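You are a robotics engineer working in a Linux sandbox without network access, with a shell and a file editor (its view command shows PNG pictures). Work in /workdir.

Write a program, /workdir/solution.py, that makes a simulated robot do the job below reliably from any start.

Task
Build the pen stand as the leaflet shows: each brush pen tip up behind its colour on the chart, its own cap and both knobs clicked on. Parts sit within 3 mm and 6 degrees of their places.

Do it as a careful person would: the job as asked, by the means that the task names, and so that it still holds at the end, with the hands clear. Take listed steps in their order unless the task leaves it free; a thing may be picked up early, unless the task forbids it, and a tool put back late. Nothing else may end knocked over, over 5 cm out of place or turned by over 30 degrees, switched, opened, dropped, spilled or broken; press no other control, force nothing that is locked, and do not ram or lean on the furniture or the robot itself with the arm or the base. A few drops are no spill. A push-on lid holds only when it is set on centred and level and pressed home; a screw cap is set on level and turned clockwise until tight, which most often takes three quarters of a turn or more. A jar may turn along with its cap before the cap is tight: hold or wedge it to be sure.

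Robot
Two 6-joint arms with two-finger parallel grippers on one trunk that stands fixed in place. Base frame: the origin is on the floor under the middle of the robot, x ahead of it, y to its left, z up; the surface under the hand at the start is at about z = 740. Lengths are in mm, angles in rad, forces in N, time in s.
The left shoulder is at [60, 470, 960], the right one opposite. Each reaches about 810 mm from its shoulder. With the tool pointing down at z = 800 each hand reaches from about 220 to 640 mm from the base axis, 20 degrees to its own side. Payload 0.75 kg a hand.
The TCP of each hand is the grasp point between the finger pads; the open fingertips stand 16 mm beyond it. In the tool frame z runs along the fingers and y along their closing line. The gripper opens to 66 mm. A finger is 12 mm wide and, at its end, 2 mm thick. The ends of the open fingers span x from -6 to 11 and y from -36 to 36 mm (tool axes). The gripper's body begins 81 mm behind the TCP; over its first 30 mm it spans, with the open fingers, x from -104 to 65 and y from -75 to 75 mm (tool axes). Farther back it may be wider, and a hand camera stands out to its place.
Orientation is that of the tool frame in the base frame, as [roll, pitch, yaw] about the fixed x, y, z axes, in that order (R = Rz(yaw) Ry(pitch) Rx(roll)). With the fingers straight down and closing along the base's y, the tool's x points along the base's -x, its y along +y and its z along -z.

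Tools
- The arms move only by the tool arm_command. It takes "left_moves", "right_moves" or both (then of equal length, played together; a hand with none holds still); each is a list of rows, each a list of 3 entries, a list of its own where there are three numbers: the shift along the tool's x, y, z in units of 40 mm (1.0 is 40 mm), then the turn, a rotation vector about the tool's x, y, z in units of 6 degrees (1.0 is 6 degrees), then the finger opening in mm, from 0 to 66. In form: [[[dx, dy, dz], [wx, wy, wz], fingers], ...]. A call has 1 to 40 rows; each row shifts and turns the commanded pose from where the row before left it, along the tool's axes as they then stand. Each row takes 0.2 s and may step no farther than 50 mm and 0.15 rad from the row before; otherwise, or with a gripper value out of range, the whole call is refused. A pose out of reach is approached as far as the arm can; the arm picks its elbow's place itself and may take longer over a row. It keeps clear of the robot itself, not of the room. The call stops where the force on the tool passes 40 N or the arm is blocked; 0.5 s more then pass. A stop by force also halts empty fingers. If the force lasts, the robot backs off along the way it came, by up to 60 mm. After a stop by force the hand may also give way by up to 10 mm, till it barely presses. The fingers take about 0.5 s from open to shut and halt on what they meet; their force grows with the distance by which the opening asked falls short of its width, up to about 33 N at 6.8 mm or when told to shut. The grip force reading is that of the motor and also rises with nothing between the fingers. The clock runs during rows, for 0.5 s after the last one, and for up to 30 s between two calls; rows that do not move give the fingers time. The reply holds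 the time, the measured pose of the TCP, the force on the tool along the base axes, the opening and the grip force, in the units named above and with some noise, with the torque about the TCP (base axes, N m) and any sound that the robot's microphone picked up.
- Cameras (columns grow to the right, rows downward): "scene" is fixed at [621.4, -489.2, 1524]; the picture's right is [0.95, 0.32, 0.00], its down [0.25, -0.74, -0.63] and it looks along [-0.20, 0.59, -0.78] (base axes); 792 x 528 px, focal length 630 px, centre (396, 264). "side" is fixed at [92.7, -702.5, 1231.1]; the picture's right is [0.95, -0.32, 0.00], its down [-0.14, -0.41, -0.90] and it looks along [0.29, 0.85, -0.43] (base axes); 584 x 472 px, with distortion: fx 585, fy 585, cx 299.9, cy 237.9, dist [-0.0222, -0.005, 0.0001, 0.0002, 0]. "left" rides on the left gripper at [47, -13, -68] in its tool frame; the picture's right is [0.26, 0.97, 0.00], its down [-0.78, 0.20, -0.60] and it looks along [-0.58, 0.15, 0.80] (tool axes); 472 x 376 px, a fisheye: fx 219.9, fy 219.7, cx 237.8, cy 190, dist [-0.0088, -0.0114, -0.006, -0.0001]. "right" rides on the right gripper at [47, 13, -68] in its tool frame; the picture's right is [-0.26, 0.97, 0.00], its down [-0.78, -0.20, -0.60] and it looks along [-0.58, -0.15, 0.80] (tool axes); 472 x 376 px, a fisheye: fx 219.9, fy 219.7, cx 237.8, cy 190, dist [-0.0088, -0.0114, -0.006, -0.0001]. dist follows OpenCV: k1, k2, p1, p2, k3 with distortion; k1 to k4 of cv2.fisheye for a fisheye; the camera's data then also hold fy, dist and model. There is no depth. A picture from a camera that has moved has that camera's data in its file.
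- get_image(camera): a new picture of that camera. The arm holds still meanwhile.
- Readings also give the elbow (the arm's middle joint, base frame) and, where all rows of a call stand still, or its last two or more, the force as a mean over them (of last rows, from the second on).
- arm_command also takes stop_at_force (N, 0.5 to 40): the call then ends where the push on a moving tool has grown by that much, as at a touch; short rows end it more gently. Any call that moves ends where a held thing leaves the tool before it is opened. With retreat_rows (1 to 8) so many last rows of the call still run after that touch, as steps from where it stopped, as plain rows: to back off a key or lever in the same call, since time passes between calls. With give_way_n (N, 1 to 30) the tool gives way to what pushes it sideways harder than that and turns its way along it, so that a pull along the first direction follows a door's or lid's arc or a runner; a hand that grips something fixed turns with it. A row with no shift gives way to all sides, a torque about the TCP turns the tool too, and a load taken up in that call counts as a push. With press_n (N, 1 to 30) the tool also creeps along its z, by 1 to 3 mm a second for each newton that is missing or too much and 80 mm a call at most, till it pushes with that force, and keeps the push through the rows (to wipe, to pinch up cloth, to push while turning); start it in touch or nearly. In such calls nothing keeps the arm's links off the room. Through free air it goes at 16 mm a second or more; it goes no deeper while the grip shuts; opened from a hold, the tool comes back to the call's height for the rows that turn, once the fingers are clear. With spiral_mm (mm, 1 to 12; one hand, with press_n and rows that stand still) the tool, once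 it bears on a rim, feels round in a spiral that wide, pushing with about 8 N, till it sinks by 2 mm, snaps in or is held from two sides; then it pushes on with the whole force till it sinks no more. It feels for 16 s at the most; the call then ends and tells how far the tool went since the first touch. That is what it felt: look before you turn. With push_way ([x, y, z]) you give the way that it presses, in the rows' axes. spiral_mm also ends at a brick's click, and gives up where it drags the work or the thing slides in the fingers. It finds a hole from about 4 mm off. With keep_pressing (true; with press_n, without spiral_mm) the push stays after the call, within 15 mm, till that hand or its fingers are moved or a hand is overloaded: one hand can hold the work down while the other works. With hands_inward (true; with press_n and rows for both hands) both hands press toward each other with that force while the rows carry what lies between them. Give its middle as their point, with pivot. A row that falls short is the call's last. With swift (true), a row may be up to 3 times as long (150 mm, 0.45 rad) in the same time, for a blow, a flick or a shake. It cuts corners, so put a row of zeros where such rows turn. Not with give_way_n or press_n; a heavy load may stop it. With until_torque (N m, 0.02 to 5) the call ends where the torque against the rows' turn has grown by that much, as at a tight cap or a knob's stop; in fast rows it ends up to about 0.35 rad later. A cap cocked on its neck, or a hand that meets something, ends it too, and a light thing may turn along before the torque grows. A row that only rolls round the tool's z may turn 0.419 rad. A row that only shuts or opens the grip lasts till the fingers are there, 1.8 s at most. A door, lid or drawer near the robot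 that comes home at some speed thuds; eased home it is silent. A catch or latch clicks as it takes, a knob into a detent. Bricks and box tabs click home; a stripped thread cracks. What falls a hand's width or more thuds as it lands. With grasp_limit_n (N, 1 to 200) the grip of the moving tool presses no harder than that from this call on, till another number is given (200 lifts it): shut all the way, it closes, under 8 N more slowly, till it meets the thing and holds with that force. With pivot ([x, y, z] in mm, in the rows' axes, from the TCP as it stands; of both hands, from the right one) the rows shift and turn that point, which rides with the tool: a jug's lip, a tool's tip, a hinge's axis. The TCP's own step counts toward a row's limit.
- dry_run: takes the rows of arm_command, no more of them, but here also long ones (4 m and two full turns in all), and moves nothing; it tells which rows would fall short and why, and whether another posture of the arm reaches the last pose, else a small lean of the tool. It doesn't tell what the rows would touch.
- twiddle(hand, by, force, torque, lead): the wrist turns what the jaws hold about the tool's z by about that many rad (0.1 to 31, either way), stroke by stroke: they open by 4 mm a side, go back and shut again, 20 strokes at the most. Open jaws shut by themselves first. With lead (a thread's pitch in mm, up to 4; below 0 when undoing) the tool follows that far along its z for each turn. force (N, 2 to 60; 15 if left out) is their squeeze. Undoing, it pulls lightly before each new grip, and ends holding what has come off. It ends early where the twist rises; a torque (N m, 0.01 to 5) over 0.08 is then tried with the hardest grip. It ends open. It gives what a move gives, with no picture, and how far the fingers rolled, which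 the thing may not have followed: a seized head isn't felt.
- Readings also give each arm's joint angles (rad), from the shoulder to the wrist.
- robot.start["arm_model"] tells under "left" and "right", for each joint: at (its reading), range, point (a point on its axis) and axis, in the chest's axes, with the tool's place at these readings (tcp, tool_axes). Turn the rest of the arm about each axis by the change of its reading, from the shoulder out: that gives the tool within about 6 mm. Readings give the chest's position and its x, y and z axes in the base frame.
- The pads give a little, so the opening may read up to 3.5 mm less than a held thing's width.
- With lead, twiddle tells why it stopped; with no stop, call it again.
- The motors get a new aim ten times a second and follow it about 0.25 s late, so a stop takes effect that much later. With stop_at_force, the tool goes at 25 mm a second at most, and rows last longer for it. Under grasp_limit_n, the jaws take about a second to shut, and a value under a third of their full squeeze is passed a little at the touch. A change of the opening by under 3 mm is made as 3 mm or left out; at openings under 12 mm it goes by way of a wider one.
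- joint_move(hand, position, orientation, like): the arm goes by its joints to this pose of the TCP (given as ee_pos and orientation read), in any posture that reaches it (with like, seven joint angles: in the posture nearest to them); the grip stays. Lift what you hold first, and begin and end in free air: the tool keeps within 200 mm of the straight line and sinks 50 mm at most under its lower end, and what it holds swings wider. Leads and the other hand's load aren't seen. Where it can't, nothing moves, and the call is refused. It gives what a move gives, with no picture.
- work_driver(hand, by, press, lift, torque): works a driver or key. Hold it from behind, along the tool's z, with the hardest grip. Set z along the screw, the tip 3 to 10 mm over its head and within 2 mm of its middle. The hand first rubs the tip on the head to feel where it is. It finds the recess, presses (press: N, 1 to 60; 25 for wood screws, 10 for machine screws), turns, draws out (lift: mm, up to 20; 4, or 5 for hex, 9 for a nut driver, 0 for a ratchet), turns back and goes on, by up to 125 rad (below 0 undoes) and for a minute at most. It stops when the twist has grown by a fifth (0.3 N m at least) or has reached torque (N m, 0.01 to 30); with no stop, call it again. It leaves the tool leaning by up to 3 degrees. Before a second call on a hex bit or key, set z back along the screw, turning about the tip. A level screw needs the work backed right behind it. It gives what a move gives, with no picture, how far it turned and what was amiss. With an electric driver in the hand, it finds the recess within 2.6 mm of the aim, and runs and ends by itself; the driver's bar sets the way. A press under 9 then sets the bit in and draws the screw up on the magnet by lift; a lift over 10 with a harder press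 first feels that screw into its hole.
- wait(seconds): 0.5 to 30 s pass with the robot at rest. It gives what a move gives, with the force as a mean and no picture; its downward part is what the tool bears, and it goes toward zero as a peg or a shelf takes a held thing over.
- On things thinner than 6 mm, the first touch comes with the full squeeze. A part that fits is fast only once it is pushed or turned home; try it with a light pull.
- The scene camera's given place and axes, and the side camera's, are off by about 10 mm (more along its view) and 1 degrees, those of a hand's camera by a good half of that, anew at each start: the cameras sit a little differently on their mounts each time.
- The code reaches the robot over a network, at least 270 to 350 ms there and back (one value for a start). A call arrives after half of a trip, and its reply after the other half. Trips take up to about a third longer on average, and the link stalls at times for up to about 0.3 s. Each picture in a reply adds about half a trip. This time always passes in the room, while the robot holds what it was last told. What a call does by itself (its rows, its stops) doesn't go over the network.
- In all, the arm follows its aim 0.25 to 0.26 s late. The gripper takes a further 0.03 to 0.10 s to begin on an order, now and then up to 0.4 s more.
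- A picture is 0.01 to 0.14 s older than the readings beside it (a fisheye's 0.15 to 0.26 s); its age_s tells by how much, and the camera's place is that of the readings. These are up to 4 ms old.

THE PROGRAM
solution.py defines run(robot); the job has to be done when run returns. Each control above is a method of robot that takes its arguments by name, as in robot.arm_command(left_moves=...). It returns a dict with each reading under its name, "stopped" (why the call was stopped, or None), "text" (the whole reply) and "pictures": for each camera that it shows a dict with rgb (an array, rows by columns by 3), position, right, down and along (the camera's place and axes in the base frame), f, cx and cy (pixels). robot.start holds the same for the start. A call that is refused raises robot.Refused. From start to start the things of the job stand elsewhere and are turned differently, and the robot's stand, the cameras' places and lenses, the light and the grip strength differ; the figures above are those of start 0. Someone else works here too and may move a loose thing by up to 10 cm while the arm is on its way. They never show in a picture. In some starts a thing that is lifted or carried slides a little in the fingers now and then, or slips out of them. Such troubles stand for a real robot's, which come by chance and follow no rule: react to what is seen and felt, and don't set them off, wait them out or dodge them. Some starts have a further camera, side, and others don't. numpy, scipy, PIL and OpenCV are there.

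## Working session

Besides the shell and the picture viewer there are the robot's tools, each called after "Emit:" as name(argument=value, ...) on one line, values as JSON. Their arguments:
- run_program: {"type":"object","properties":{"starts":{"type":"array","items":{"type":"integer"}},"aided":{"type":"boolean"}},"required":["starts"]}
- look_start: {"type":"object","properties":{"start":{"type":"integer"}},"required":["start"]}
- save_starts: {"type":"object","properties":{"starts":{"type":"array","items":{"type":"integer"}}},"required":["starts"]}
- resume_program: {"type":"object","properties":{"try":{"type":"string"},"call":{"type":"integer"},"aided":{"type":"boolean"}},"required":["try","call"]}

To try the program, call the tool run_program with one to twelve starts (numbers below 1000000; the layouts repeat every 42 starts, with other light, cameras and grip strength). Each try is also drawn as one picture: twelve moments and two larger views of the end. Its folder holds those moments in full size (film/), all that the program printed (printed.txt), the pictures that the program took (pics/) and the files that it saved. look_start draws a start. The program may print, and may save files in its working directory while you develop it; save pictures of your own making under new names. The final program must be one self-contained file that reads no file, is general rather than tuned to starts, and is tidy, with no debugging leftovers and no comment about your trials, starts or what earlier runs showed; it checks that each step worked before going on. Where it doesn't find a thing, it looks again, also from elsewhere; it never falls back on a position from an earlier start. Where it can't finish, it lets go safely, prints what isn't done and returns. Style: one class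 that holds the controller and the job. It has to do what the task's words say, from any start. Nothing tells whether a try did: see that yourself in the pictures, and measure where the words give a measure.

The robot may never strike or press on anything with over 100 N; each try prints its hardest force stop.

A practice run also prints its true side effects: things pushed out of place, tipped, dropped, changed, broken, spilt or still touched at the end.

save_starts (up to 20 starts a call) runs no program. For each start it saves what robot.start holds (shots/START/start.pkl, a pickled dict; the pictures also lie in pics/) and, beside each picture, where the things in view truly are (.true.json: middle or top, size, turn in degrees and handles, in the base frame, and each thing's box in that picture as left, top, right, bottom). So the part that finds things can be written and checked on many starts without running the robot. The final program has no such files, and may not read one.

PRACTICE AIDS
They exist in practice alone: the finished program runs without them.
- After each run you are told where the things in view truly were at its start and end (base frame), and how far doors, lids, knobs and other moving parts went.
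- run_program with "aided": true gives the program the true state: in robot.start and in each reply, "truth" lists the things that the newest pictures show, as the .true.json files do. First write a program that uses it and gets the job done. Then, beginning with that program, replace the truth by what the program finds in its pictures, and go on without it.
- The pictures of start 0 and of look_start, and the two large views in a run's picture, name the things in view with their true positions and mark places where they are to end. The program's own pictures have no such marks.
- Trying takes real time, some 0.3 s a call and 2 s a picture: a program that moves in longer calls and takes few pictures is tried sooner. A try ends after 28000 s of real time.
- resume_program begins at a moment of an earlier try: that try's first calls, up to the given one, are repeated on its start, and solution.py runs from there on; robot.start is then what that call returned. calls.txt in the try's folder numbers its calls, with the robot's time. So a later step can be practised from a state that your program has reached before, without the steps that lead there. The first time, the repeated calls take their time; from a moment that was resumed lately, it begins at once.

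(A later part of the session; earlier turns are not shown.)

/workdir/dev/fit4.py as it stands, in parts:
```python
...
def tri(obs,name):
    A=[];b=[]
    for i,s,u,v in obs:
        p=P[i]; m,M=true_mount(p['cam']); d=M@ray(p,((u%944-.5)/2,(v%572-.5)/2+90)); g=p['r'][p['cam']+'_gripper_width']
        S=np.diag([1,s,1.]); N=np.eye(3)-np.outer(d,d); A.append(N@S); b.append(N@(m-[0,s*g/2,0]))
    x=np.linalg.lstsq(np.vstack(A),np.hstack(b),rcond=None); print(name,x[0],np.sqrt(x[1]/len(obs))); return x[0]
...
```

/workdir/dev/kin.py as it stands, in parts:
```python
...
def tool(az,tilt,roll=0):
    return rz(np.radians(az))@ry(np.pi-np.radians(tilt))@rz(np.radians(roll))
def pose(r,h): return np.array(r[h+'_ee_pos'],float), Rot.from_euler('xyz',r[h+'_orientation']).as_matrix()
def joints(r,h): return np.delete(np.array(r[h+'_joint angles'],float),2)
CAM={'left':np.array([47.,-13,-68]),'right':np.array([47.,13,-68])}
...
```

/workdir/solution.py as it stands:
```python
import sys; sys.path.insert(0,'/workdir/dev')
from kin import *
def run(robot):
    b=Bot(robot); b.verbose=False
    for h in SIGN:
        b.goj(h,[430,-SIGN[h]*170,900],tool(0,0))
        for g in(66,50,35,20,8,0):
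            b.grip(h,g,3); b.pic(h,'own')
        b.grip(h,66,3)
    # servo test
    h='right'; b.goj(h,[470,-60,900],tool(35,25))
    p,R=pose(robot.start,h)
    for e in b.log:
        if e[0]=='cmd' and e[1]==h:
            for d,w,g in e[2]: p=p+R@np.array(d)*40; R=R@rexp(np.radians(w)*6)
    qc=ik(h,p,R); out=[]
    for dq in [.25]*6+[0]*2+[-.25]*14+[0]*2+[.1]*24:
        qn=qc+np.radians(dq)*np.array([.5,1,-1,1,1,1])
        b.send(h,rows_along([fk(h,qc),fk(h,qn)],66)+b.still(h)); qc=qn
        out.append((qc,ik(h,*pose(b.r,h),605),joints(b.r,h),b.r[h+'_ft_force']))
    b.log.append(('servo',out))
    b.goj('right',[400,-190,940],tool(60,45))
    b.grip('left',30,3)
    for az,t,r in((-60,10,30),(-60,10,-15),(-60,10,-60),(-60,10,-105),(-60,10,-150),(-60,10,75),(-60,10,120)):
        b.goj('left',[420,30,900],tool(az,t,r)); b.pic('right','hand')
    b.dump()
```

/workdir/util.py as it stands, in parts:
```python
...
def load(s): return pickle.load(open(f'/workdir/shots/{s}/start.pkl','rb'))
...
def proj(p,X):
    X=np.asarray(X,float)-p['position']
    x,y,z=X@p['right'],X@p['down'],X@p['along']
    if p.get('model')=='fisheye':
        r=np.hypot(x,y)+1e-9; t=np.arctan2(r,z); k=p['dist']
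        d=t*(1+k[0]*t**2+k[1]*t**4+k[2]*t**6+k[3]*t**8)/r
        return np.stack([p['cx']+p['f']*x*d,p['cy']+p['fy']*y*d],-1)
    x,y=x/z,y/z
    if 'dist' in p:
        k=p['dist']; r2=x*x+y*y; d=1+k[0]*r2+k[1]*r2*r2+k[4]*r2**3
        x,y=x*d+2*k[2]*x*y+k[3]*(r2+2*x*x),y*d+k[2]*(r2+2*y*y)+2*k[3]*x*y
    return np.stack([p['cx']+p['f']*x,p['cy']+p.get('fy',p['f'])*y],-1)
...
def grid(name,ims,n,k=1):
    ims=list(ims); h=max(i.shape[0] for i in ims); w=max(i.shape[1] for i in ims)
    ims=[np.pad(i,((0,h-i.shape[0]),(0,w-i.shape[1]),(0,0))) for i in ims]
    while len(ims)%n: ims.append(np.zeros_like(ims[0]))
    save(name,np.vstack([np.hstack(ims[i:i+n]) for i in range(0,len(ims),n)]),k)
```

View /workdir/v/a.png

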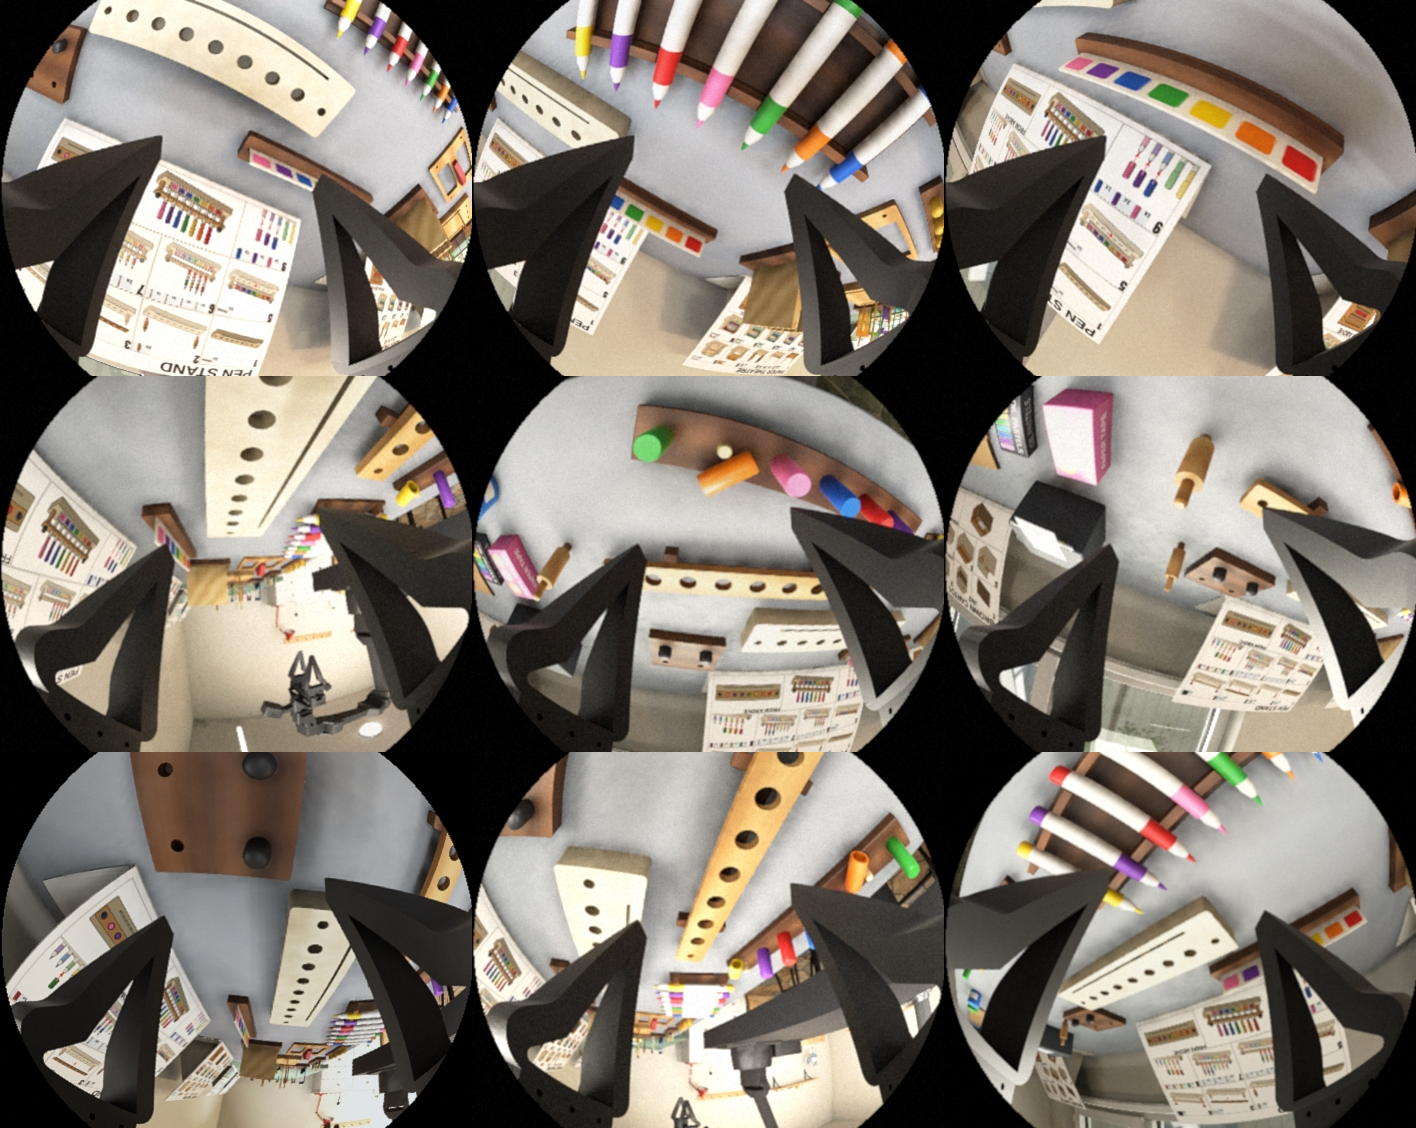

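```bash
mkdir -p /workdir/src && cd /workdir/src && cat > a_geometry.py <<'E'
"""Builds the pen stand with two arms, guided by the two hand cameras.

Models of the parts are fitted to the edges in the pictures. One Kalman filter
holds the places of all parts along with the errors of the joints and of the
camera mounts, so the robot calibrates itself while it works. Lengths are in mm,
poses are 4 x 4 matrices, and a small motion is a shift followed by a rotation
vector, both in the axes of the thing that moves.
"""
from functools import lru_cache
from itertools import product
from types import SimpleNamespace as Record

import cv2
import numpy as np
from numpy import radians
from numpy.linalg import inv, norm
from scipy.linalg import block_diag
from scipy.spatial import ConvexHull
from scipy.spatial.transform import Rotation

TABLE = 740.0
HANDS = ("left", "right")
OTHER = {"left": "right", "right": "left"}
SIDE = {"left": -1.0, "right": 1.0}
OPEN = 66.0


# ---------------------------------------------------------------- poses

def frame(axes=np.eye(3), origin=(0, 0, 0)):
    pose = np.eye(4)
    pose[:3, :3], pose[:3, 3] = axes, origin
    return pose


def shift(x=0.0, y=0.0, z=0.0):
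    return frame(origin=(x, y, z))


def turn(axis, angle):
    i, j = {"x": (1, 2), "y": (2, 0), "z": (0, 1)}[axis]
    pose = np.eye(4)
    pose[i, i] = pose[j, j] = np.cos(angle)
    pose[j, i], pose[i, j] = np.sin(angle), -np.sin(angle)
    return pose


def motion(step):
    return frame(cv2.Rodrigues(np.array(step[3:], float))[0], step[:3])


def between(a, b):
    """The motion that takes pose a to pose b."""
    step = inv(a) @ b
    return np.r_[step[:3, 3], Rotation.from_matrix(step[:3, :3]).as_rotvec()]


def adjoint(pose):
    """Carries a small motion from the axes of a pose to those it is given in."""
    x, y, z = pose[:3, 3]
    out = block_diag(pose[:3, :3], pose[:3, :3])
    out[:3, 3:] = np.array([[0, -z, y], [z, 0, -x], [-y, x, 0]]) @ pose[:3, :3]
    return out


def apply(pose, points):
    return np.asarray(points) @ pose[:3, :3].T + pose[:3, 3]


def unit(vectors):
    return vectors / (norm(vectors, axis=-1, keepdims=True) + 1e-12)


def spread(mm, degrees):
    """Standard deviations of a pose, one or three for the shift and for the turn."""
    return np.r_[np.ones(3) * mm, np.ones(3) * radians(degrees)]


# ---------------------------------------------------------------- the arms

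UPPER_ARM, FOREARM, WRIST_TO_TCP, ELBOW_BEND = 305.9, 300.0, 199.7, 0.197
LOWEST = np.array([-3.0, -1.75, 0.1, -2.9, 0.25, -2.9])
HIGHEST = np.array([3.0, 1.19, 3.0, 2.9, 2.1, 2.9])
REACH = 596.0


def shoulder(hand):
    return np.array([60.0, -470.0 * SIDE[hand], 960.0])


def links(hand, q):
    """The frames at the six joints, and the tool's pose."""
    side = SIDE[hand]
    steps = (shift(*shoulder(hand)) @ turn("z", side * q[0]),
             turn("y", q[1] + ELBOW_BEND),
             shift(z=UPPER_ARM) @ turn("y", q[2] - ELBOW_BEND),
             shift(z=FOREARM) @ turn("z", side * q[3]),
             turn("y", q[4]), turn("z", side * q[5]), shift(z=WRIST_TO_TCP))
    frames = [steps[0]]
    for step in steps[1:]:
        frames.append(frames[-1] @ step)
    return frames


def forward(hand, q):
    return links(hand, q)[-1]


def jacobian(hand, q):
    """The tool's small motion for a turn of each joint."""
    *joints, tool = links(hand, q)
    up, across = np.array([0, 0, 0, 0, 0, SIDE[hand]]), np.array([0, 0, 0, 0, 1, 0])
    back = inv(tool)
    return np.array([adjoint(back @ joint) @ axis for joint, axis in
                     zip(joints, (up, across, across, up, across, up))]).T


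def inverse(hand, tool, reach=REACH):
    """Joint angles for a pose of the tool, or None if there are none."""
    side = SIDE[hand]
    x, y, z = wrist = tool[:3, 3] - WRIST_TO_TCP * tool[:3, 2] - shoulder(hand)
    span = norm(wrist)
    if not 170 < span < reach:
        return None
    heading, pitch = np.arctan2(y, x), np.arctan2(np.hypot(x, y), z)
    excess = UPPER_ARM ** 2 - FOREARM ** 2
    upper = pitch - np.arccos((span ** 2 + excess) / (2 * UPPER_ARM * span)) - ELBOW_BEND
    lower = pitch + np.arccos((span ** 2 - excess) / (2 * FOREARM * span))
    m = (turn("z", heading) @ turn("y", lower)).T @ tool
    q = np.array([side * heading, upper, lower - upper, side * np.arctan2(m[1, 2], m[0, 2]),
                  np.arccos(np.clip(m[2, 2], -1, 1)), side * np.arctan2(m[2, 1], -m[2, 0])])
    slack = 0.1 * (reach > REACH)
    return q if (q > LOWEST - slack).all() and (q < HIGHEST + slack).all() else None


def pointing(heading, lean, roll=0.0):
    """The tool leaning from straight down toward a heading, all in degrees."""
    return (turn("z", radians(heading)) @ turn("y", radians(180 - lean))
            @ turn("z", radians(roll)))


E
cat > b_shapes.py <<'E'
# ---------------------------------------------------------------- materials

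COLOURS = ("red", "orange", "yellow", "green", "blue", "purple", "pink")
PAINT = {"red": (215, 45, 40), "orange": (240, 135, 40), "yellow": (240, 215, 55),
         "green": (60, 165, 65), "blue": (40, 100, 205), "purple": (130, 55, 185),
         "pink": (240, 125, 185)}

# For each material, the mix of red, green and blue that drops across its outline.
TINT = {name: unit(np.array(rgb) - np.mean(rgb)) for name, rgb in PAINT.items()}
TINT.update(cream=np.array([0.5, 0.4, 0.1]), tan=np.array([0.75, 0.1, -0.75]),
            white=np.array([0.0, 0.3, 0.7]), black=np.array([-0.5, -0.3, -0.2]))


# ---------------------------------------------------------------- shapes

def oblong(x0, x1, y0, y1, z):
    return np.array([(x0, y0, z), (x1, y0, z), (x1, y1, z), (x0, y1, z)], float)


def ring(radius, z, count=10):
    angles = np.arange(count) * 2 * np.pi / count
    return np.c_[radius * np.cos(angles), radius * np.sin(angles), np.full(count, z)]


def block(x0, x1, y0, y1, z0, z1):
    return oblong(x0, x1, y0, y1, z0), oblong(x0, x1, y0, y1, z1)


def drum(radius, z0, z1, top_radius=None):
    return ring(1.03 * radius, z0), ring(1.03 * (top_radius or radius), z1)


def solid(*pieces, pitch=7.0):
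    """Convex pieces, each between two polygons, as planes and as points on their edges."""
    planes, cloud = [], []
    for low, high in pieces:
        planes.append(np.unique(ConvexHull(np.r_[low, high]).equations.round(4), axis=0))
        for a, b in zip(np.r_[low, low, high],
                        np.r_[high, np.roll(low, 1, 0), np.roll(high, 1, 0)]):
            cloud.append(np.linspace(a, b, int(norm(b - a) / pitch) + 1, endpoint=False))
    return Record(planes=planes, cloud=np.unique(np.vstack(cloud), axis=0))


def gather(posed):
    """Joins (solid, pose) pairs into one solid with its planes in one table."""
    planes, cloud = [], []
    for body, pose in posed:
        back = inv(pose)
        planes += [piece @ back for piece in body.planes]
        cloud.append(apply(pose, body.cloud))
    return Record(planes=planes, cloud=np.vstack(cloud), table=np.vstack(planes),
                  starts=np.cumsum([0] + [len(piece) for piece in planes[:-1]]))


def distance(points, body):
    """How far each point at least lies from a gathered solid; below 0 inside."""
    heights = np.float32(body.table) @ np.float32(np.c_[points, np.ones(len(points))].T)
    ends = np.r_[body.starts[1:], len(heights)]
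    return np.min([heights[a:b].max(0) for a, b in zip(body.starts, ends)], 0)


def hidden(eye, points, body):
    """Which points a gathered solid hides from the eye."""
    rays = points - eye
    rays *= 1 - 2.5 / norm(rays, axis=1, keepdims=True)
    height = (body.table @ np.r_[eye, 1])[:, None]
    slope = body.table[:, :3] @ rays.T + 1e-9
    crossing = -height / slope
    enter = np.maximum.reduceat(np.where(slope < 0, crossing, 0), body.starts)
    leave = np.minimum.reduceat(np.where(slope > 0, crossing, 1), body.starts)
    return (np.maximum(enter, 0) < np.minimum(leave, 1)).any(0)


def line(a, b, outward, material, pitch=2.5):
    """Samples of an edge: points, tangents, the way out of the material, the material."""
    a, b = np.array(a, float), np.array(b, float)
    count = int(np.clip(norm(b - a) / pitch, 1, 36))
    points = a + (b - a) * (np.arange(count)[:, None] + 0.5) / count
    return points, np.tile(unit(b - a), (count, 1)), np.tile(outward, (count, 1)), material


def hole(x, y, z, radius):
    inward = -ring(1, 0, 16)
    return (x, y, z) - radius * inward, np.cross((0, 0, 1), inward), inward, "cream"


def turned_edges(profile, eye):
    """What shows of a turned part: its outline and the borders of its colours."""
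    faces = [(np.array(a[:2], float), np.array(b[:2], float), a[2])
             for a, b in zip(profile, profile[1:])]
    around, up = ring(1, 0, 24), np.array([0.0, 0, 1])
    ways = [unit(b - a) for a, b, _ in faces]
    seen = [way[1] * (around @ eye - a[0]) - way[0] * (eye[2] - a[1]) > 0
            for way, (a, _, _) in zip(ways, faces)]
    edges = []
    for k, (a, b, material) in enumerate(faces):
        dr, dz = ways[k]
        cosine = (a[0] + dr * (eye[2] - a[1]) / max(dz, 1e-6)) / np.hypot(*eye[:2])
        if abs(cosine) < 1 and norm(b - a) > 3:
            for angle in np.arctan2(eye[1], eye[0]) + np.arccos(cosine) * np.array([-1, 1]):
                out = np.array([np.cos(angle), np.sin(angle), 0])
                edges.append(line(a[0] * out + a[1] * up, b[0] * out + b[1] * up,
                                  dz * out - dr * up, material, 2.0))
        for step, (radius, z) in ((-1, a), (1, b)):
            if radius > 2:
                j = k + step
                convex = step * (dr * ways[j][1] - dz * ways[j][0]) > 0
                border = material in COLOURS and faces[j][2] != material
                out = around[seen[k] & np.where(seen[j], border, convex)]
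                edges.append((radius * out + z * up, np.cross(up, out),
                              step * (dr * out + dz * up), material))
    return edges


def turned(profile, *pieces, **more):
    """A round part. Its profile lists (radius, height, material up to the next entry)."""
    return Record(edges=lambda eye: turned_edges(profile, eye), solid=solid(*pieces),
                  round=True, **more)


def plate(length, width, low, high, material, marks, **more):
    """A flat part, seen by the outline of its top and by the marks on that."""
    corners = oblong(-length / 2, length / 2, -width / 2, width / 2, high)

    def edges(eye):
        found = list(marks)
        for a, b in zip(corners, np.roll(corners, -1, 0)):
            way = unit(b - a)
            out = np.cross(way, (0, 0, 1))
            found.append(line(a + 5 * way, b - 5 * way, out,
                              "cream" if out @ (eye - a) > 0 else material, 5.0))
        return found if eye[2] > high + 10 else []

    body = solid(block(-length / 2, length / 2, -width / 2, width / 2, low, high))
    return Record(edges=edges, solid=body, round=False, **more)


def chart_edges(eye):
    y = 1.5 * np.sign(eye[1])
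    found = [line((-109, -y, 40), (109, -y, 40), (0, -y, 1), "cream", 5.0),
             line((-109, y, 0), (109, y, 0), (0, 0, -1), "cream", 5.0)]
    found += [line((x, y, 3), (x, y, 37), (x, 0, 0), "cream") for x in (-112, 112)]
    for x, colour in zip(PEN_X, COLOURS if y < 0 else ()):
        for s in (-1, 1):
            found += [line((x - 9, y, 26 + 9 * s), (x + 9, y, 26 + 9 * s), (0, 0, s), colour, 4),
                      line((x + 12 * s, y, 20), (x + 12 * s, y, 32), (s, 0, 0), colour, 4)]
    return found


def spots(material, weight, points):
    """Points that tell a part by showing a material (weight above 0) or not showing it."""
    return material, weight, np.array(points, float)


def column(z0, z1, count=4):
    return np.linspace((0, 0, z0), (0, 0, z1), count)


def sleeve(radius, z0, z1):
    return np.vstack([ring(radius, z, 4) for z in np.linspace(z0, z1, 3)])


# The foot's frame lies in the middle of its top: x along the holes, the slot toward -y.
PEN_X = 32.0 * np.arange(-3, 4)
PILLAR_X = (-130.0, 130.0)
ROW_Y, SLOT_Y = 8.0, -26.0
HOLE_DEPTH, DECK_Z, DECK_THICKNESS = 12.0, 40.0, 8.0
LYING = turn("y", np.pi / 2)

FOOT = plate(
    294, 76, -24, 0, "cream",
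    [hole(x, ROW_Y, 0, 7.5) for x in PEN_X] + [hole(x, ROW_Y, 0, 5) for x in PILLAR_X]
    + [line((-110, SLOT_Y + 1.8 * s, 0), (110, SLOT_Y + 1.8 * s, 0), (0, -s, 0), "cream", 8)
       for s in (-1, 1)],
    spots=[spots("cream", 1, [(x, y, 0) for x in 32 * np.arange(-3.5, 4) for y in (-12, 8, 30)]
                 + [(x, y, 0) for x in (-141, 141) for y in (-28, -10, 28)]),
           spots("cream", -1, [(x, ROW_Y, 0) for x in (*PEN_X, *PILLAR_X)]),
           spots("cream", -0.6, [(x, y, 0) for x in (-156, 156) for y in (-25, 0, 25)])],
    rests=[shift(z=24)])
DECK = plate(
    290, 32, 0, 8, "tan",
    [hole(x, 0, 8, 7.6) for x in PEN_X] + [hole(x, 0, 8, 4.4) for x in PILLAR_X],
    spots=[spots("tan", 1, [(x, y, 8) for x in (*32 * np.arange(-3.5, 4), -140, 140)
                            for y in (-10, 0, 10)]),
           spots("tan", -0.5, [(x, y, 8) for x in PEN_X for y in (-26, 26)]),
           spots("tan", -0.5, [(x, 0, 8) for x in (*PEN_X, -154, 154, -160, 160)])],
    rests=[shift(z=12)])
CHART = Record(
    edges=chart_edges, solid=solid(block(-112, 112, -1.5, 1.5, 0, 40)), round=False,
    spots=[spots(colour, 1 / 7, [(x + dx, -1.5, 26) for dx in (-6, 0, 6)])
           for x, colour in zip(PEN_X, COLOURS)],
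    rests=[shift(z=5)])
PILLAR = turned(
    [(0, 0, "tan"), (4.6, 0, "tan"), (4.6, 12, "tan"), (9, 12, "tan"), (9, 52, "tan"),
     (4, 52, "tan"), (4, 69.5, "tan"), (2.5, 71.5, "tan"), (0, 71.5, None)],
    drum(4.6, 0, 12), drum(9, 12, 52), drum(4, 52, 71.5),
    spots=[spots("tan", 1, column(14, 62, 5)), spots("tan", -1, sleeve(19, 16, 60))],
    rests=[shift(), shift(z=9) @ LYING])
KNOB = turned(
    [(0, 0, "black"), (9.5, 0, "black"), (9.5, 13, "black"), (8.4, 16, "black"),
     (5.5, 18, "black"), (0, 18, None)], drum(9.5, 0, 18),
    spots=[spots("black", 1, np.r_[ring(5, 6, 4), ring(4, 12, 4)]),
           spots("black", -1, ring(18, 9, 8))],
    rests=[shift(z=16), shift(), shift(z=9.5) @ LYING])
PEN = {colour: turned(
    [(0, 0, colour), (6, 0, colour), (7, 1, colour), (7, 13, "white"), (7, 85, colour),
     (7, 112, "white"), (5.8, 112, "white"), (5.8, 119, "white"), (2.5, 128, colour),
     (0.5, 137, colour), (0, 137, None)], drum(7, 0, 112), drum(5.8, 112, 137, 1.5),
    spots=[spots(colour, 0.6, column(89, 108)), spots(colour, 0.4, column(4, 9, 2)),
           spots(colour, -0.6, column(25, 73)), spots(colour, -0.4, sleeve(15, 90, 108))],
    rests=[shift(z=18.5) @ LYING, shift(z=7) @ LYING]) for colour in COLOURS}
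CAP = {colour: turned(
    [(0, 0, colour), (8.5, 0, colour), (8.5, 36, colour), (0, 36, None)], drum(8.5, 0, 36),
    spots=[spots(colour, 1, column(5, 31)), spots(colour, -0.6, sleeve(17, 6, 30)),
           spots(colour, -0.4, [(0, 0, -12), (0, 0, 48)])],
    rests=[shift(z=10), shift(), shift(z=18.5) @ LYING, shift(z=8.5) @ LYING])
    for colour in COLOURS}


@lru_cache(maxsize=None)
def gripper(opening):
    """The solid of a hand in its tool frame; the fingers are the first four pieces."""
    sections = [oblong(-1.5, 8.5, 0, 2, 15), oblong(-18, 17.6, 4, 21.7, -30),
                oblong(-30, 24, 0, 26, -62)]
    pieces = []
    for side in (-1, 1):
        cuts = [(section + (0, opening / 2, 0)) * (1, side, 1) for section in sections]
        pieces += zip(cuts, cuts[1:])
    reach = opening / 2 + 27
    return solid(*pieces, block(-30, 27, -reach, reach, -80, -62),
                 block(-37, 32, -75, 75, -110, -79), block(-110, -37, -28, 28, -140, -92),
                 block(32, 63, -28, 28, -105, -70), block(-40, 35, -38, 38, -225, -110),
                 pitch=10.0)


def finger_edges(opening):
    """The sharp edges of a hand's own fingers, as its camera sees them."""
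    found = []
    for side in (-1, 1):
        def at(x, y, z):
            return x, side * (opening / 2 + y), z
        found += [line(at(8.7, 2.3, 14), at(16.5, 19.5, -25), (0, side, 0), "black", 1.5),
                  line(at(-1.8, -0.07, 13.6), at(-21.3, 5.47, -40), (0, -side, 0), "black", 2),
                  line(at(-0.5, -0.15, 14.65), at(7.5, -0.06, 14.87), (0, -side, 0), "black", 1)]
    return found


E
```

```text
(no output)
```

```bash
cd /workdir/src && cat > c_pictures.py <<'E'
# ---------------------------------------------------------------- pictures

def project(view, points):
    """Pixels of points given in the axes of a fisheye camera."""
    lens = view.lens
    x, y, z = np.moveaxis(points, -1, 0)
    radius = np.hypot(x, y) + 1e-9
    angle = np.minimum(np.arctan2(radius, z), 1.35)
    scale = angle * np.polyval([*lens["dist"][::-1], 1], angle * angle) / radius
    return np.stack([lens["cx"] + lens["f"] * x * scale,
                     lens["cy"] + lens["fy"] * y * scale], -1)


def framed(view, pixels):
    """Which pixels lie well within the picture and its circle."""
    height, width = view.rgb.shape[:2]
    u, v = pixels[..., 0], pixels[..., 1]
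    return ((u > 4) & (u < width - 5) & (v > 4) & (v < height - 5)
            & (np.hypot(u - view.lens["cx"], v - view.lens["cy"]) < 225))


def sample(image, pixels, how=cv2.INTER_LINEAR):
    pixels = np.float32(pixels)
    return cv2.remap(image, pixels[..., 0], pixels[..., 1], how)


def imaged(view, edges, pose):
    """Edge samples in the picture: pixels, outward normals, and how pixels follow a motion."""
    pixels = project(view, apply(pose, edges.points))
    slopes = np.stack([project(view, apply(pose, edges.points + step)) - pixels
                       for step in 0.01 * np.eye(3)], -1) / 0.01
    along = unit(np.einsum("nij,nj->ni", slopes, edges.tangents))
    normals = along[:, ::-1] * (1, -1)
    normals *= np.sign(np.einsum("ni,nij,nj->n", normals, slopes, edges.outward))[:, None]
    return pixels, normals, np.concatenate([slopes, np.cross(edges.points[:, None], slopes)], 2)


def edge_offsets(view, pixels, normals, tints, reach):
    """How far out each edge truly lies, and how strong it is there."""
    steps = np.arange(-reach - 1, reach + 1.1, 0.5)
    across = pixels[:, None] + normals[:, None] * steps[:, None]
    along = (normals[:, ::-1] * (1, -1))[:, None]
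    colours = sum(sample(view.rgb, across + d * along, cv2.INTER_CUBIC) for d in (-0.8, 0, 0.8))
    level = np.einsum("nsc,nc->ns", colours / 3, tints)
    drop = level[:, :-2] - level[:, 2:]
    before, here, after = drop[:, :-2], drop[:, 1:-1], drop[:, 2:]
    steps = steps[2:-2]
    peaks = here * ((here >= before) & (here >= after))
    best = np.arange(len(pixels)), np.argmax(peaks * np.exp(-(steps / reach) ** 2), 1)
    bend = np.minimum(before[best] - 2 * here[best] + after[best], -1e-6)
    between_steps = np.clip((before[best] - after[best]) / (2 * bend), -1, 1)
    return steps[best[1]] + 0.5 * between_steps, peaks[best]


def slope_map(view, material, blur):
    """The way in which a material's tint drops at each pixel, about 1 long at an edge."""
    if (material, blur) not in view.maps:
        level = cv2.GaussianBlur(view.rgb @ np.float32(TINT[material]), (0, 0), blur)
        slope = -np.dstack([cv2.Sobel(level, -1, 1, 0), cv2.Sobel(level, -1, 0, 1)]) / 8
        view.maps[material, blur] = slope / (norm(slope, axis=2, keepdims=True) + 12 / blur)
    return view.maps[material, blur]


def rough_fit(view, edges, pose, cov):
    """The likely motion that lays the edges on the picture, by ever narrower random search."""
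    pixels, normals, slopes = imaged(view, edges, pose)
    root = np.linalg.cholesky(cov)
    _, sizes, ways = np.linalg.svd((slopes @ root).reshape(-1, 6), full_matrices=False)
    sizes /= np.sqrt(len(pixels))
    if sizes[0] < 1.2:
        return np.zeros(6)
    root = root @ ways.T
    chosen = np.linspace(0, len(pixels) - 1, min(len(pixels), 110)).astype(int)
    random = np.random.default_rng(0)
    count = int(np.clip(150 * np.prod(np.maximum(sizes / 1.5, 1)), 400, 6000))
    guesses = 1.3 * random.standard_normal((count, 6))
    for blur, scatter in ((2.5, 2.5), (2.5, 1.5), (1.2, 0.8), (1.2, 0.0)):
        steps = guesses @ root.T
        turns = Rotation.from_rotvec(steps[:, 3:]).as_matrix()
        moved = edges.points[chosen] @ turns.transpose(0, 2, 1) + steps[:, None, :3]
        at = project(view, np.float32(apply(pose, moved)))
        score = -0.006 * (guesses ** 2).sum(1)
        for material in set(edges.materials[chosen]):
            mine = edges.materials[chosen] == material
            found = sample(slope_map(view, material, blur), at[:, mine])
            score += np.einsum("gni,ni->g", found, normals[chosen[mine]]) / len(chosen)
        best = guesses[np.argsort(-score)[:12]]
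        noise = np.minimum(0.5, scatter / sizes) * random.standard_normal((40, 12, 6))
        guesses = np.r_[best, (best + noise).reshape(-1, 6)]
    return root @ best[0]


def fine_fit(view, edges, pose, cov, step):
    """Refines a motion. Also gives its information matrix and the share of edges found."""
    tints = np.array([TINT[material] for material in edges.materials])
    # Besides the motion: a small slip of the whole picture, and edges that bloom outward.
    prior = block_diag(inv(cov), np.diag(1 / np.array([0.15, 0.15, 0.35]) ** 2))
    for reach in (4, 3, 2, 2):
        pixels, normals, slopes = imaged(view, edges, pose @ motion(step))
        offsets, strength = edge_offsets(view, pixels, normals, tints, reach)
        design = np.c_[np.einsum("ni,nij->nj", normals, slopes), normals, np.ones(len(pixels))]
        trust = np.clip((strength - 3) / 10, 0, 1) / 0.5 ** 2
        change = np.zeros(9)
        for scale in (reach / 2, reach / 3, reach / 4):
            weights = trust / (1 + ((offsets - design @ change) / scale) ** 2)
            data = design.T @ (design * weights[:, None])
            change = np.linalg.solve(data + prior,
                                     design.T @ (weights * offsets) - prior[:, :6] @ step)
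        step = step + change[:6]
    information = data[:6, :6] - data[:6, 6:] @ inv((data + prior)[6:, 6:]) @ data[6:, :6]
    found = (strength > 4) & (abs(offsets - design @ change) < 0.9)
    return step, information, np.average(found, weights=1 - 0.8 * (edges.materials == "white"))


def likeness(view, material):
    """How much each pixel looks like a material, from 0 to 1."""
    if material not in view.maps:
        rgb = view.rgb / view.cast
        value = rgb.max(2)
        if material == "cream":
            like = rgb[..., :2].mean(2) / np.percentile(value, 95)
        elif material == "black":
            like = (0.6 - value / view.brightness) / 0.25
        else:
            red, green, blue = np.moveaxis(rgb, 2, 0)
            hue = np.degrees(np.arctan2(0.866 * (green - blue), red - (green + blue) / 2))
            saturation = (value - rgb.min(2)) / (value + 15)
            centre, width, palest, fullest = HUES[material]
            like = (np.clip(2 - abs((hue - centre + 180) % 360 - 180) / (width / 2), 0, 1)
                    * np.clip((saturation - palest) / 0.12, 0, 1)
                    * np.clip((fullest - saturation) / 0.12, 0, 1))
        view.maps[material] = np.float32(np.clip(like, 0, 1))
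    return view.maps[material]


E
python3 - <<'E'
s=open('/workdir/src/b_shapes.py').read()
s=s.replace('''            white=np.array([0.0, 0.3, 0.7]), black=np.array([-0.5, -0.3, -0.2]))
''','''            white=np.array([0.0, 0.3, 0.7]), black=np.array([-0.5, -0.3, -0.2]))

# Hue and its tolerance in degrees, and the least and greatest saturation.
HUES = {"red": (0, 18, 0.4, 2), "orange": (28, 16, 0.5, 2), "yellow": (54, 16, 0.4, 2),
        "green": (125, 50, 0.25, 2), "blue": (220, 30, 0.35, 2), "purple": (275, 32, 0.3, 2),
        "pink": (328, 28, 0.15, 2), "tan": (38, 20, 0.15, 0.75)}
''')
open('/workdir/src/b_shapes.py','w').write(s)
E
cat > d_filter.py <<'E'
# ---------------------------------------------------------------- the robot and its job

JOINT_ERROR = radians([1.2, 0.6, 0.6, 2.5, 2.0, 2.5])
MOUNT_ERROR = spread(5, 0.7)
WOBBLE = spread(0.5, 0.15)
MODEL_ERROR = spread(0.06, 0.05)


class Trouble(Exception):
    """A step did not work out."""


class PenStand:
    """The controller of both arms, and the job."""

    def __init__(self, robot):
        self.robot = robot
        self.cov = np.zeros((0, 0))
        self.nodes = []
        self.arms = {hand: self.new_arm(hand) for hand in HANDS}
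        self.foot = self.new_node("foot", FOOT)
        self.pillars = [self.new_node("pillar", PILLAR) for _ in PILLAR_X]
        self.deck = self.new_node("deck", DECK)
        self.knobs = [self.new_node("knob", KNOB) for _ in PILLAR_X]
        self.chart = self.new_node("chart", CHART)
        self.pens = [self.new_node(colour + " pen", PEN[colour]) for colour in COLOURS]
        self.caps = [self.new_node(colour + " cap", CAP[colour]) for colour in COLOURS]
        self.parts = [node for node in self.nodes if node.shape]
        self.furniture = []
        self.views = []
        self.reading = robot.start
        self.adopt(robot.start)

    # ------------------------------------------------------------ what is where

    def new_node(self, name, shape=None, parent=None, local=None, error=np.zeros(6)):
        """Adds six states to the filter: the pose of a thing in its parent's frame."""
        node = Record(name=name, shape=shape, parent=parent, local=local,
                      at=slice(len(self.cov), len(self.cov) + 6))
        self.cov = block_diag(self.cov, np.diag(error ** 2))
        self.nodes.append(node)
        return node

    def new_arm(self, hand):
        start, picture = self.robot.start, self.robot.start["pictures"][hand]
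        axes = np.array([picture[way] for way in ("right", "down", "along")]).T
        camera = frame(Rotation.from_matrix(axes).as_matrix(), picture["position"])
        q, read = self.read_arm(start, hand)
        joints = self.new_node("joints", error=JOINT_ERROR)
        tool = self.new_node("tool", None, hand, np.eye(4), WOBBLE)
        return Record(
            q=q, read=read, width=OPEN, opening=OPEN, offsets=np.zeros(6), joints=joints,
            tool=tool, camera=self.new_node("camera", None, tool, inv(read) @ camera, MOUNT_ERROR),
            aim=q, lag=radians([[-0.1, -0.35, -0.5, -0.3, -0.3, -0.3],
                                [0.1, 1.3, 0.5, 0.3, 0.3, 0.3]]))

    @staticmethod
    def read_arm(reading, hand):
        """The six joint angles and the tool's pose, as the motors tell them."""
        axes = Rotation.from_euler("xyz", reading[hand + "_orientation"]).as_matrix()
        read = frame(axes, reading[hand + "_ee_pos"])
        q = np.delete(reading[hand + "_joint angles"], 2)
        slopes, stiffness = jacobian(hand, q), np.diag(1 / spread(0.1, 0.03) ** 2)
        q += np.linalg.solve(slopes.T @ stiffness @ slopes + np.eye(6) / 0.001 ** 2,
                             slopes.T @ stiffness @ between(forward(hand, q), read))
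        return q, read

    def adopt(self, reading):
        """Takes the arms to stand as in a reading. Their wobble fades as they move."""
        for hand, arm in self.arms.items():
            q, arm.read = self.read_arm(reading, hand)
            moved = abs(q - arm.q).max()
            arm.q, arm.width = q, reading[hand + "_gripper_width"]
            if moved > 0.0015:
                kept, at = 0.9 * np.exp(-moved / 0.6), arm.tool.at
                arm.tool.local = motion(kept * between(np.eye(4), arm.tool.local))
                self.cov[at] *= kept
                self.cov[:, at] *= kept
                self.loosen(arm.tool, np.sqrt(1 - kept ** 2) * WOBBLE)

    def pose(self, node):
        if node.parent is None:
            return node.local
        if node.parent in HANDS:
            arm = self.arms[node.parent]
            return forward(node.parent, arm.q + arm.offsets) @ node.local
        return self.pose(node.parent) @ node.local

    def sensitivity(self, node):
        """How a node's pose follows the states of the filter."""
        rows = np.zeros((6, len(self.cov)))
        if node.parent in HANDS:
            arm = self.arms[node.parent]
            rows[:, arm.joints.at] = jacobian(node.parent, arm.q + arm.offsets)
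        elif node.parent:
            rows = adjoint(inv(node.local)) @ self.sensitivity(node.parent)
        rows[:, node.at] += np.eye(6)
        return rows

    def relation(self, base, node):
        """A node's pose in another's frame, and how that follows the states."""
        pose = inv(self.pose(base)) @ self.pose(node)
        return pose, self.sensitivity(node) - adjoint(inv(pose)) @ self.sensitivity(base)

    def loosen(self, node, error):
        self.cov[node.at, node.at] += np.diag(error ** 2)

    def assume(self, node, parent, local, error):
        """Forgets what was known of a node and starts from a new guess."""
        node.parent, node.local = parent, local
        self.cov[node.at] = self.cov[:, node.at] = 0
        self.loosen(node, error)

    def correct(self, change):
        for arm in self.arms.values():
            arm.offsets = arm.offsets + change[arm.joints.at]
        for node in self.nodes:
            if node.local is not None:
                node.local = node.local @ motion(change[node.at])

    def belief(self):
        return (self.cov.copy(), [(node.parent, node.local) for node in self.nodes],
                [(arm.offsets, arm.q) for arm in self.arms.values()])

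    def believe(self, belief):
        self.cov = belief[0].copy()
        for node, (parent, local) in zip(self.nodes, belief[1]):
            node.parent, node.local = parent, local
        for arm, (offsets, q) in zip(self.arms.values(), belief[2]):
            arm.offsets, arm.q = offsets, q

    def solids(self, but=()):
        """The hands and all known parts as (solid, pose) pairs."""
        return ([(gripper(round(arm.width)), self.pose(arm.tool))
                 for arm in self.arms.values() if not any(arm.tool is node for node in but)]
                + [(part.shape.solid, self.pose(part)) for part in self.parts
                   if part.local is not None and not any(part is node for node in but)])

    # ------------------------------------------------------------ seeing

    def take_view(self, hand):
        picture = self.robot.get_image(camera=hand)["pictures"][hand]
        return self.new_view(hand, picture, self.reading)

    def new_view(self, hand, picture, reading):
        rgb = cv2.GaussianBlur(np.float32(picture["rgb"]), (0, 0), 0.6)
        return Record(hand=hand, rgb=rgb, lens=picture, reading=reading, maps={},
                      pose=self.pose(self.arms[hand].camera))

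    def outline(self, view, node, pose):
        """The edges of a node, at a pose in the camera's frame, that the picture can show."""
        eye = inv(pose)[:3, 3]
        arm = self.arms[view.hand]
        groups = node.shape.edges(eye) if node.shape else finger_edges(arm.width)
        if not groups:
            return None
        points, tangents, outward = (np.vstack([g[k] for g in groups]) for k in range(3))
        materials = np.concatenate([[g[3]] * len(g[0]) for g in groups])
        aside = np.cross(tangents, points - eye)
        keep = framed(view, project(view, apply(pose, points)))
        keep &= norm(aside, axis=1) > 0.15 * norm(points - eye, axis=1)
        aside = unit(aside) * np.sign((aside * outward).sum(1, keepdims=True))
        aside *= 2.2 * norm(points - eye, axis=1, keepdims=True) / view.lens["f"]
        if node.shape and node.shape.round:
            keep &= ~hidden(eye, points + aside, gather([(node.shape.solid, np.eye(4))]))
        others, world = gather(self.solids(but=[node])), self.pose(arm.camera) @ pose
        for side in (aside, -aside):
            keep[keep] &= ~hidden(apply(world, eye), apply(world, (points + side)[keep]), others)
        if keep.sum() < 10:
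            return None
        return Record(points=points[keep], tangents=tangents[keep], outward=outward[keep],
                      materials=materials[keep])

    def match(self, view, node, enough=0.55):
        """Fits a node to a picture and, if it fits, learns from that.

        Gives the share of its edges that were found, or None if it is out of sight.
        """
        camera, before = self.arms[view.hand].camera, self.belief()
        for last in (False, True):
            pose, rows = self.relation(camera, node)
            cov = rows @ self.cov @ rows.T + np.diag(MODEL_ERROR ** 2)
            edges = self.outline(view, node, pose)
            step = rough_fit(view, edges, pose, cov) if edges and not last else np.zeros(6)
            if step.any():
                edges = self.outline(view, node, pose @ motion(step))
            if edges is None:
                self.believe(before)
                return None
            step, information, share = fine_fit(view, edges, pose, cov, step)
            pull = np.linalg.solve(cov, step)
            if share < enough or step @ pull > 40:
                self.believe(before)
                return min(share, enough - 0.01)
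            self.correct(self.cov @ rows.T @ pull)
            if (abs(step) < spread(3, 1.5)).all():
                break
        shared = rows @ self.cov
        self.cov -= shared.T @ np.linalg.solve(np.eye(6) + information @ cov, information) @ shared
        self.cov = (self.cov + self.cov.T) / 2
        view.pose = self.pose(camera)
        return share

E
cat > /workdir/build.py <<'E'
import glob,sys
s=''.join(open(f).read() for f in sorted(glob.glob('/workdir/src/[a-y]_*.py')))
s=s.rstrip('\n')+'\n\n\n'+open('/workdir/src/z_run.py').read()
open('/workdir/dev/core.py','w').write(s)
if len(sys.argv)>1: open('/workdir/solution.py','w').write(s)
print(len(s.splitlines()),'lines')
E
cat > z_run.py <<'E'
def run(robot):
    PenStand(robot).build()
E
cat > /workdir/dev/dbg.py <<'E'
import sys; sys.path[:0]=['/workdir','/workdir/dev']
import util, pickle, time
from core import *
import core
np.set_printoptions(precision=2,suppress=True,linewidth=170)
def draw(ps,view,nodes,k=2,im=None):
    if im is None: im=cv2.resize(np.ascontiguousarray(view.lens['rgb']),None,fx=k,fy=k,interpolation=cv2.INTER_CUBIC)
    for n in nodes:
        if n.local is None: continue
        pose,_=ps.relation(ps.arms[view.hand].camera,n); e=ps.outline(view,n,pose)
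        if e is None: continue
        px,nr,_=imaged(view,e,pose); o,st=edge_offsets(view,px,nr,np.array([TINT[m] for m in e.materials]),2)
        for p,a,b in zip(px,o,st):
            cv2.circle(im,tuple(np.int32(np.round(((p+.5)*k-.5)*4))),4,(0,255,0) if b>4 and abs(a)<1 else (255,0,255),-1,cv2.LINE_AA,2)
    return im
def cal(ps):
    for h,a in ps.arms.items():
        sd=np.sqrt(np.diag(ps.cov))
        print(h,'off',np.degrees(a.offsets),'sd',np.degrees(sd[a.joints.at]),'cam',a.camera.local[:3,3],sd[a.camera.at][:3])
def yaw(T): return np.degrees(np.arctan2(T[1,0],T[0,0]))
E
cd /workdir; python3 build.py; cat > /tmp/a.py <<'E'
import sys; sys.path[:0]=['/workdir/dev']
from dbg import *
ims=[]
for s in range(0,60):
    st=util.load(s); ps=PenStand(Record(start=st)); out=[]
    for h in HANDS:
        v=ps.new_view(h,st['pictures'][h],st); a=ps.arms[h]; l0=a.camera.local.copy()
        t=time.time(); sh=ps.match(v,a.tool); d=between(l0,a.camera.local)
        out.append(f'{sh:.2f} {np.round(d[:3],1)} {np.round(np.degrees(d[3:]),1)} {time.time()-t:.2f}')
        if s in(0,1,2):
            im=draw(ps,v,[a.tool],1)
            g=gripper(66); pts=apply(inv(a.camera.local),g.cloud); px=project(v,pts)
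            for p in px[pts[:,2]>0]: cv2.circle(im,tuple(np.int32(p)),1,(255,255,0),-1)
            ims.append(im)
    if s<24: print(s,*out,sep=' | ')
util.grid('a',ims,3)
E
OMP_NUM_THREADS=1 python3 /tmp/a.py
```

```text
734 lines
0 | 0.95 [-1.  -3.8  6.4] [-0.9  0.4  0.2] 0.11 | 0.95 [-3.7  0.8  8.3] [-0.3 -0.1 -0.1] 0.07
1 | 0.98 [-2.7  1.1 -1.7] [-0.3 -0.2 -0.1] 0.06 | 0.95 [ 0.2 -1.3  0.9] [-0.3 -0.6  0.1] 0.06
2 | 0.98 [ 1.2 -2.6  6.4] [-0.9 -0.  -0.3] 0.08 | 0.95 [  7.5   3.  -11.7] [ 0.1 -0.4 -0.4] 0.07
3 | 0.98 [7.3 4.8 2.2] [0.4 0.4 0.1] 0.07 | 0.93 [ 0.4  4.6 10.1] [-0.5 -0.1 -0. ] 0.07
4 | 0.98 [-0.6  5.6 -5. ] [-0.   0.4  0. ] 0.07 | 0.63 [-0.9 -1.6 -2.1] [ 0.3  0.4 -1.7] 0.07
5 | 0.95 [  2.    6.1 -11.7] [-0.2  0.4  0.1] 0.07 | 0.97 [ 3.8 -6.1  2.8] [-0.2 -0.2  0.3] 0.07
6 | 0.97 [-2.1  6.4  4.4] [-0.1  0.5 -0.2] 0.07 | 0.88 [ -0.5   5.7 -11.5] [-0.4  1.  -1.1] 0.07
7 | 0.99 [-1.4 -6.1 -3.5] [-0.   0.5  0.5] 0.07 | 0.95 [ -0.8   1.8 -10.3] [-0.4  0.3 -0.1] 0.07
8 | 0.93 [1.1 5.2 1.9] [-0.4 -0.   0. ] 0.07 | 0.97 [ 2.5 -1.4 -5.3] [0.5 0.  0.6] 0.07
9 | 0.98 [-2.3 -2.   2.9] [-0.3  0.1  0.2] 0.07 | 0.95 [ 0.2 10.2 -3.4] [ 0.4 -0.   0.3] 0.07
10 | 0.94 [-1.4  1.7 -2.4] [0.  0.4 0.2] 0.06 | 0.95 [-0.6 -2.9 -4.4] [0.7 0.3 0.1] 0.06
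11 | 0.97 [ 3.8 -4.2 -0.4] [0.3 0.5 0. ] 0.06 | 0.96 [ 4.7 -0.   6. ] [ 0.  -0.1 -0.6] 0.06
12 | 0.99 [-2.   1.3  0.5] [ 0.3  0.3 -0.7] 0.06 | 0.95 [-1.7  3.6  1.6] [-0.6 -0.2  0.4] 0.06
13 | 0.98 [-4.9  5.9  0.9] [-0.2  0.2 -0.3] 0.06 | 0.95 [-0.6  6.1  1.2] [-0.3 -0.  -0.5] 0.06
14 | 0.89 [-3.3  6.2  1. ] [-0.1 -0.1  0.3] 0.07 | 0.94 [-1.2 -2.   6.4] [ 0.  -0.   0.1] 0.07
15 | 0.91 [ 2.  -0.  -5.1] [ 0.4 -0.1  0.1] 0.07 | 0.94 [-1.7  3.5 -0.8] [-0.2 -0.4 -0.6] 0.06
16 | 0.90 [ 2.6 -1.5  4.6] [-0.5  1.8 -2. ] 0.07 | 0.96 [ 9.3 -0.4 -9.5] [ 0.6 -0.1  0.4] 0.07
17 | 0.94 [-3.8 -2.9 -3.9] [-0.1  0.2  0.7] 0.07 | 0.89 [  6.2   3.6 -14.7] [-0.1  0.4  0.1] 0.07
18 | 0.98 [1.9 2.9 8.1] [-0.5  0.7  0.2] 0.06 | 0.97 [-0.6  7.9 -8. ] [-0.4 -0.2 -0.4] 0.07
19 | 0.98 [ 0.7  1.8 -0.3] [-0.8 -0.2  0. ] 0.06 | 0.96 [ -0.2  -1.4 -13.2] [-0.1  0.2  0.7] 0.07
20 | 0.97 [-4.8  1.8 -0.2] [-0.8  0.4  0.2] 0.07 | 0.96 [ 4.3 -5.   0.9] [-0.5  0.3  0.2] 0.07
21 | 0.92 [-7.2 -1.  -2.5] [-0.3  1.2 -0.4] 0.06 | 0.79 [-4.6  0.8 -0.2] [-0.1  1.6 -0.9] 0.07
22 | 1.00 [-0.2  0.9  7.5] [ 0.1  0.4 -0.4] 0.07 | 1.00 [-6.8  4.7 -2.7] [-0.6 -0.2 -0.1] 0.07
23 | 0.98 [ 0.1 -1.6  1.4] [0.3 0.1 0.1] 0.06 | 0.95 [-0.1  1.8  6.4] [ 0.3 -0.   0.2] 0.06
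```

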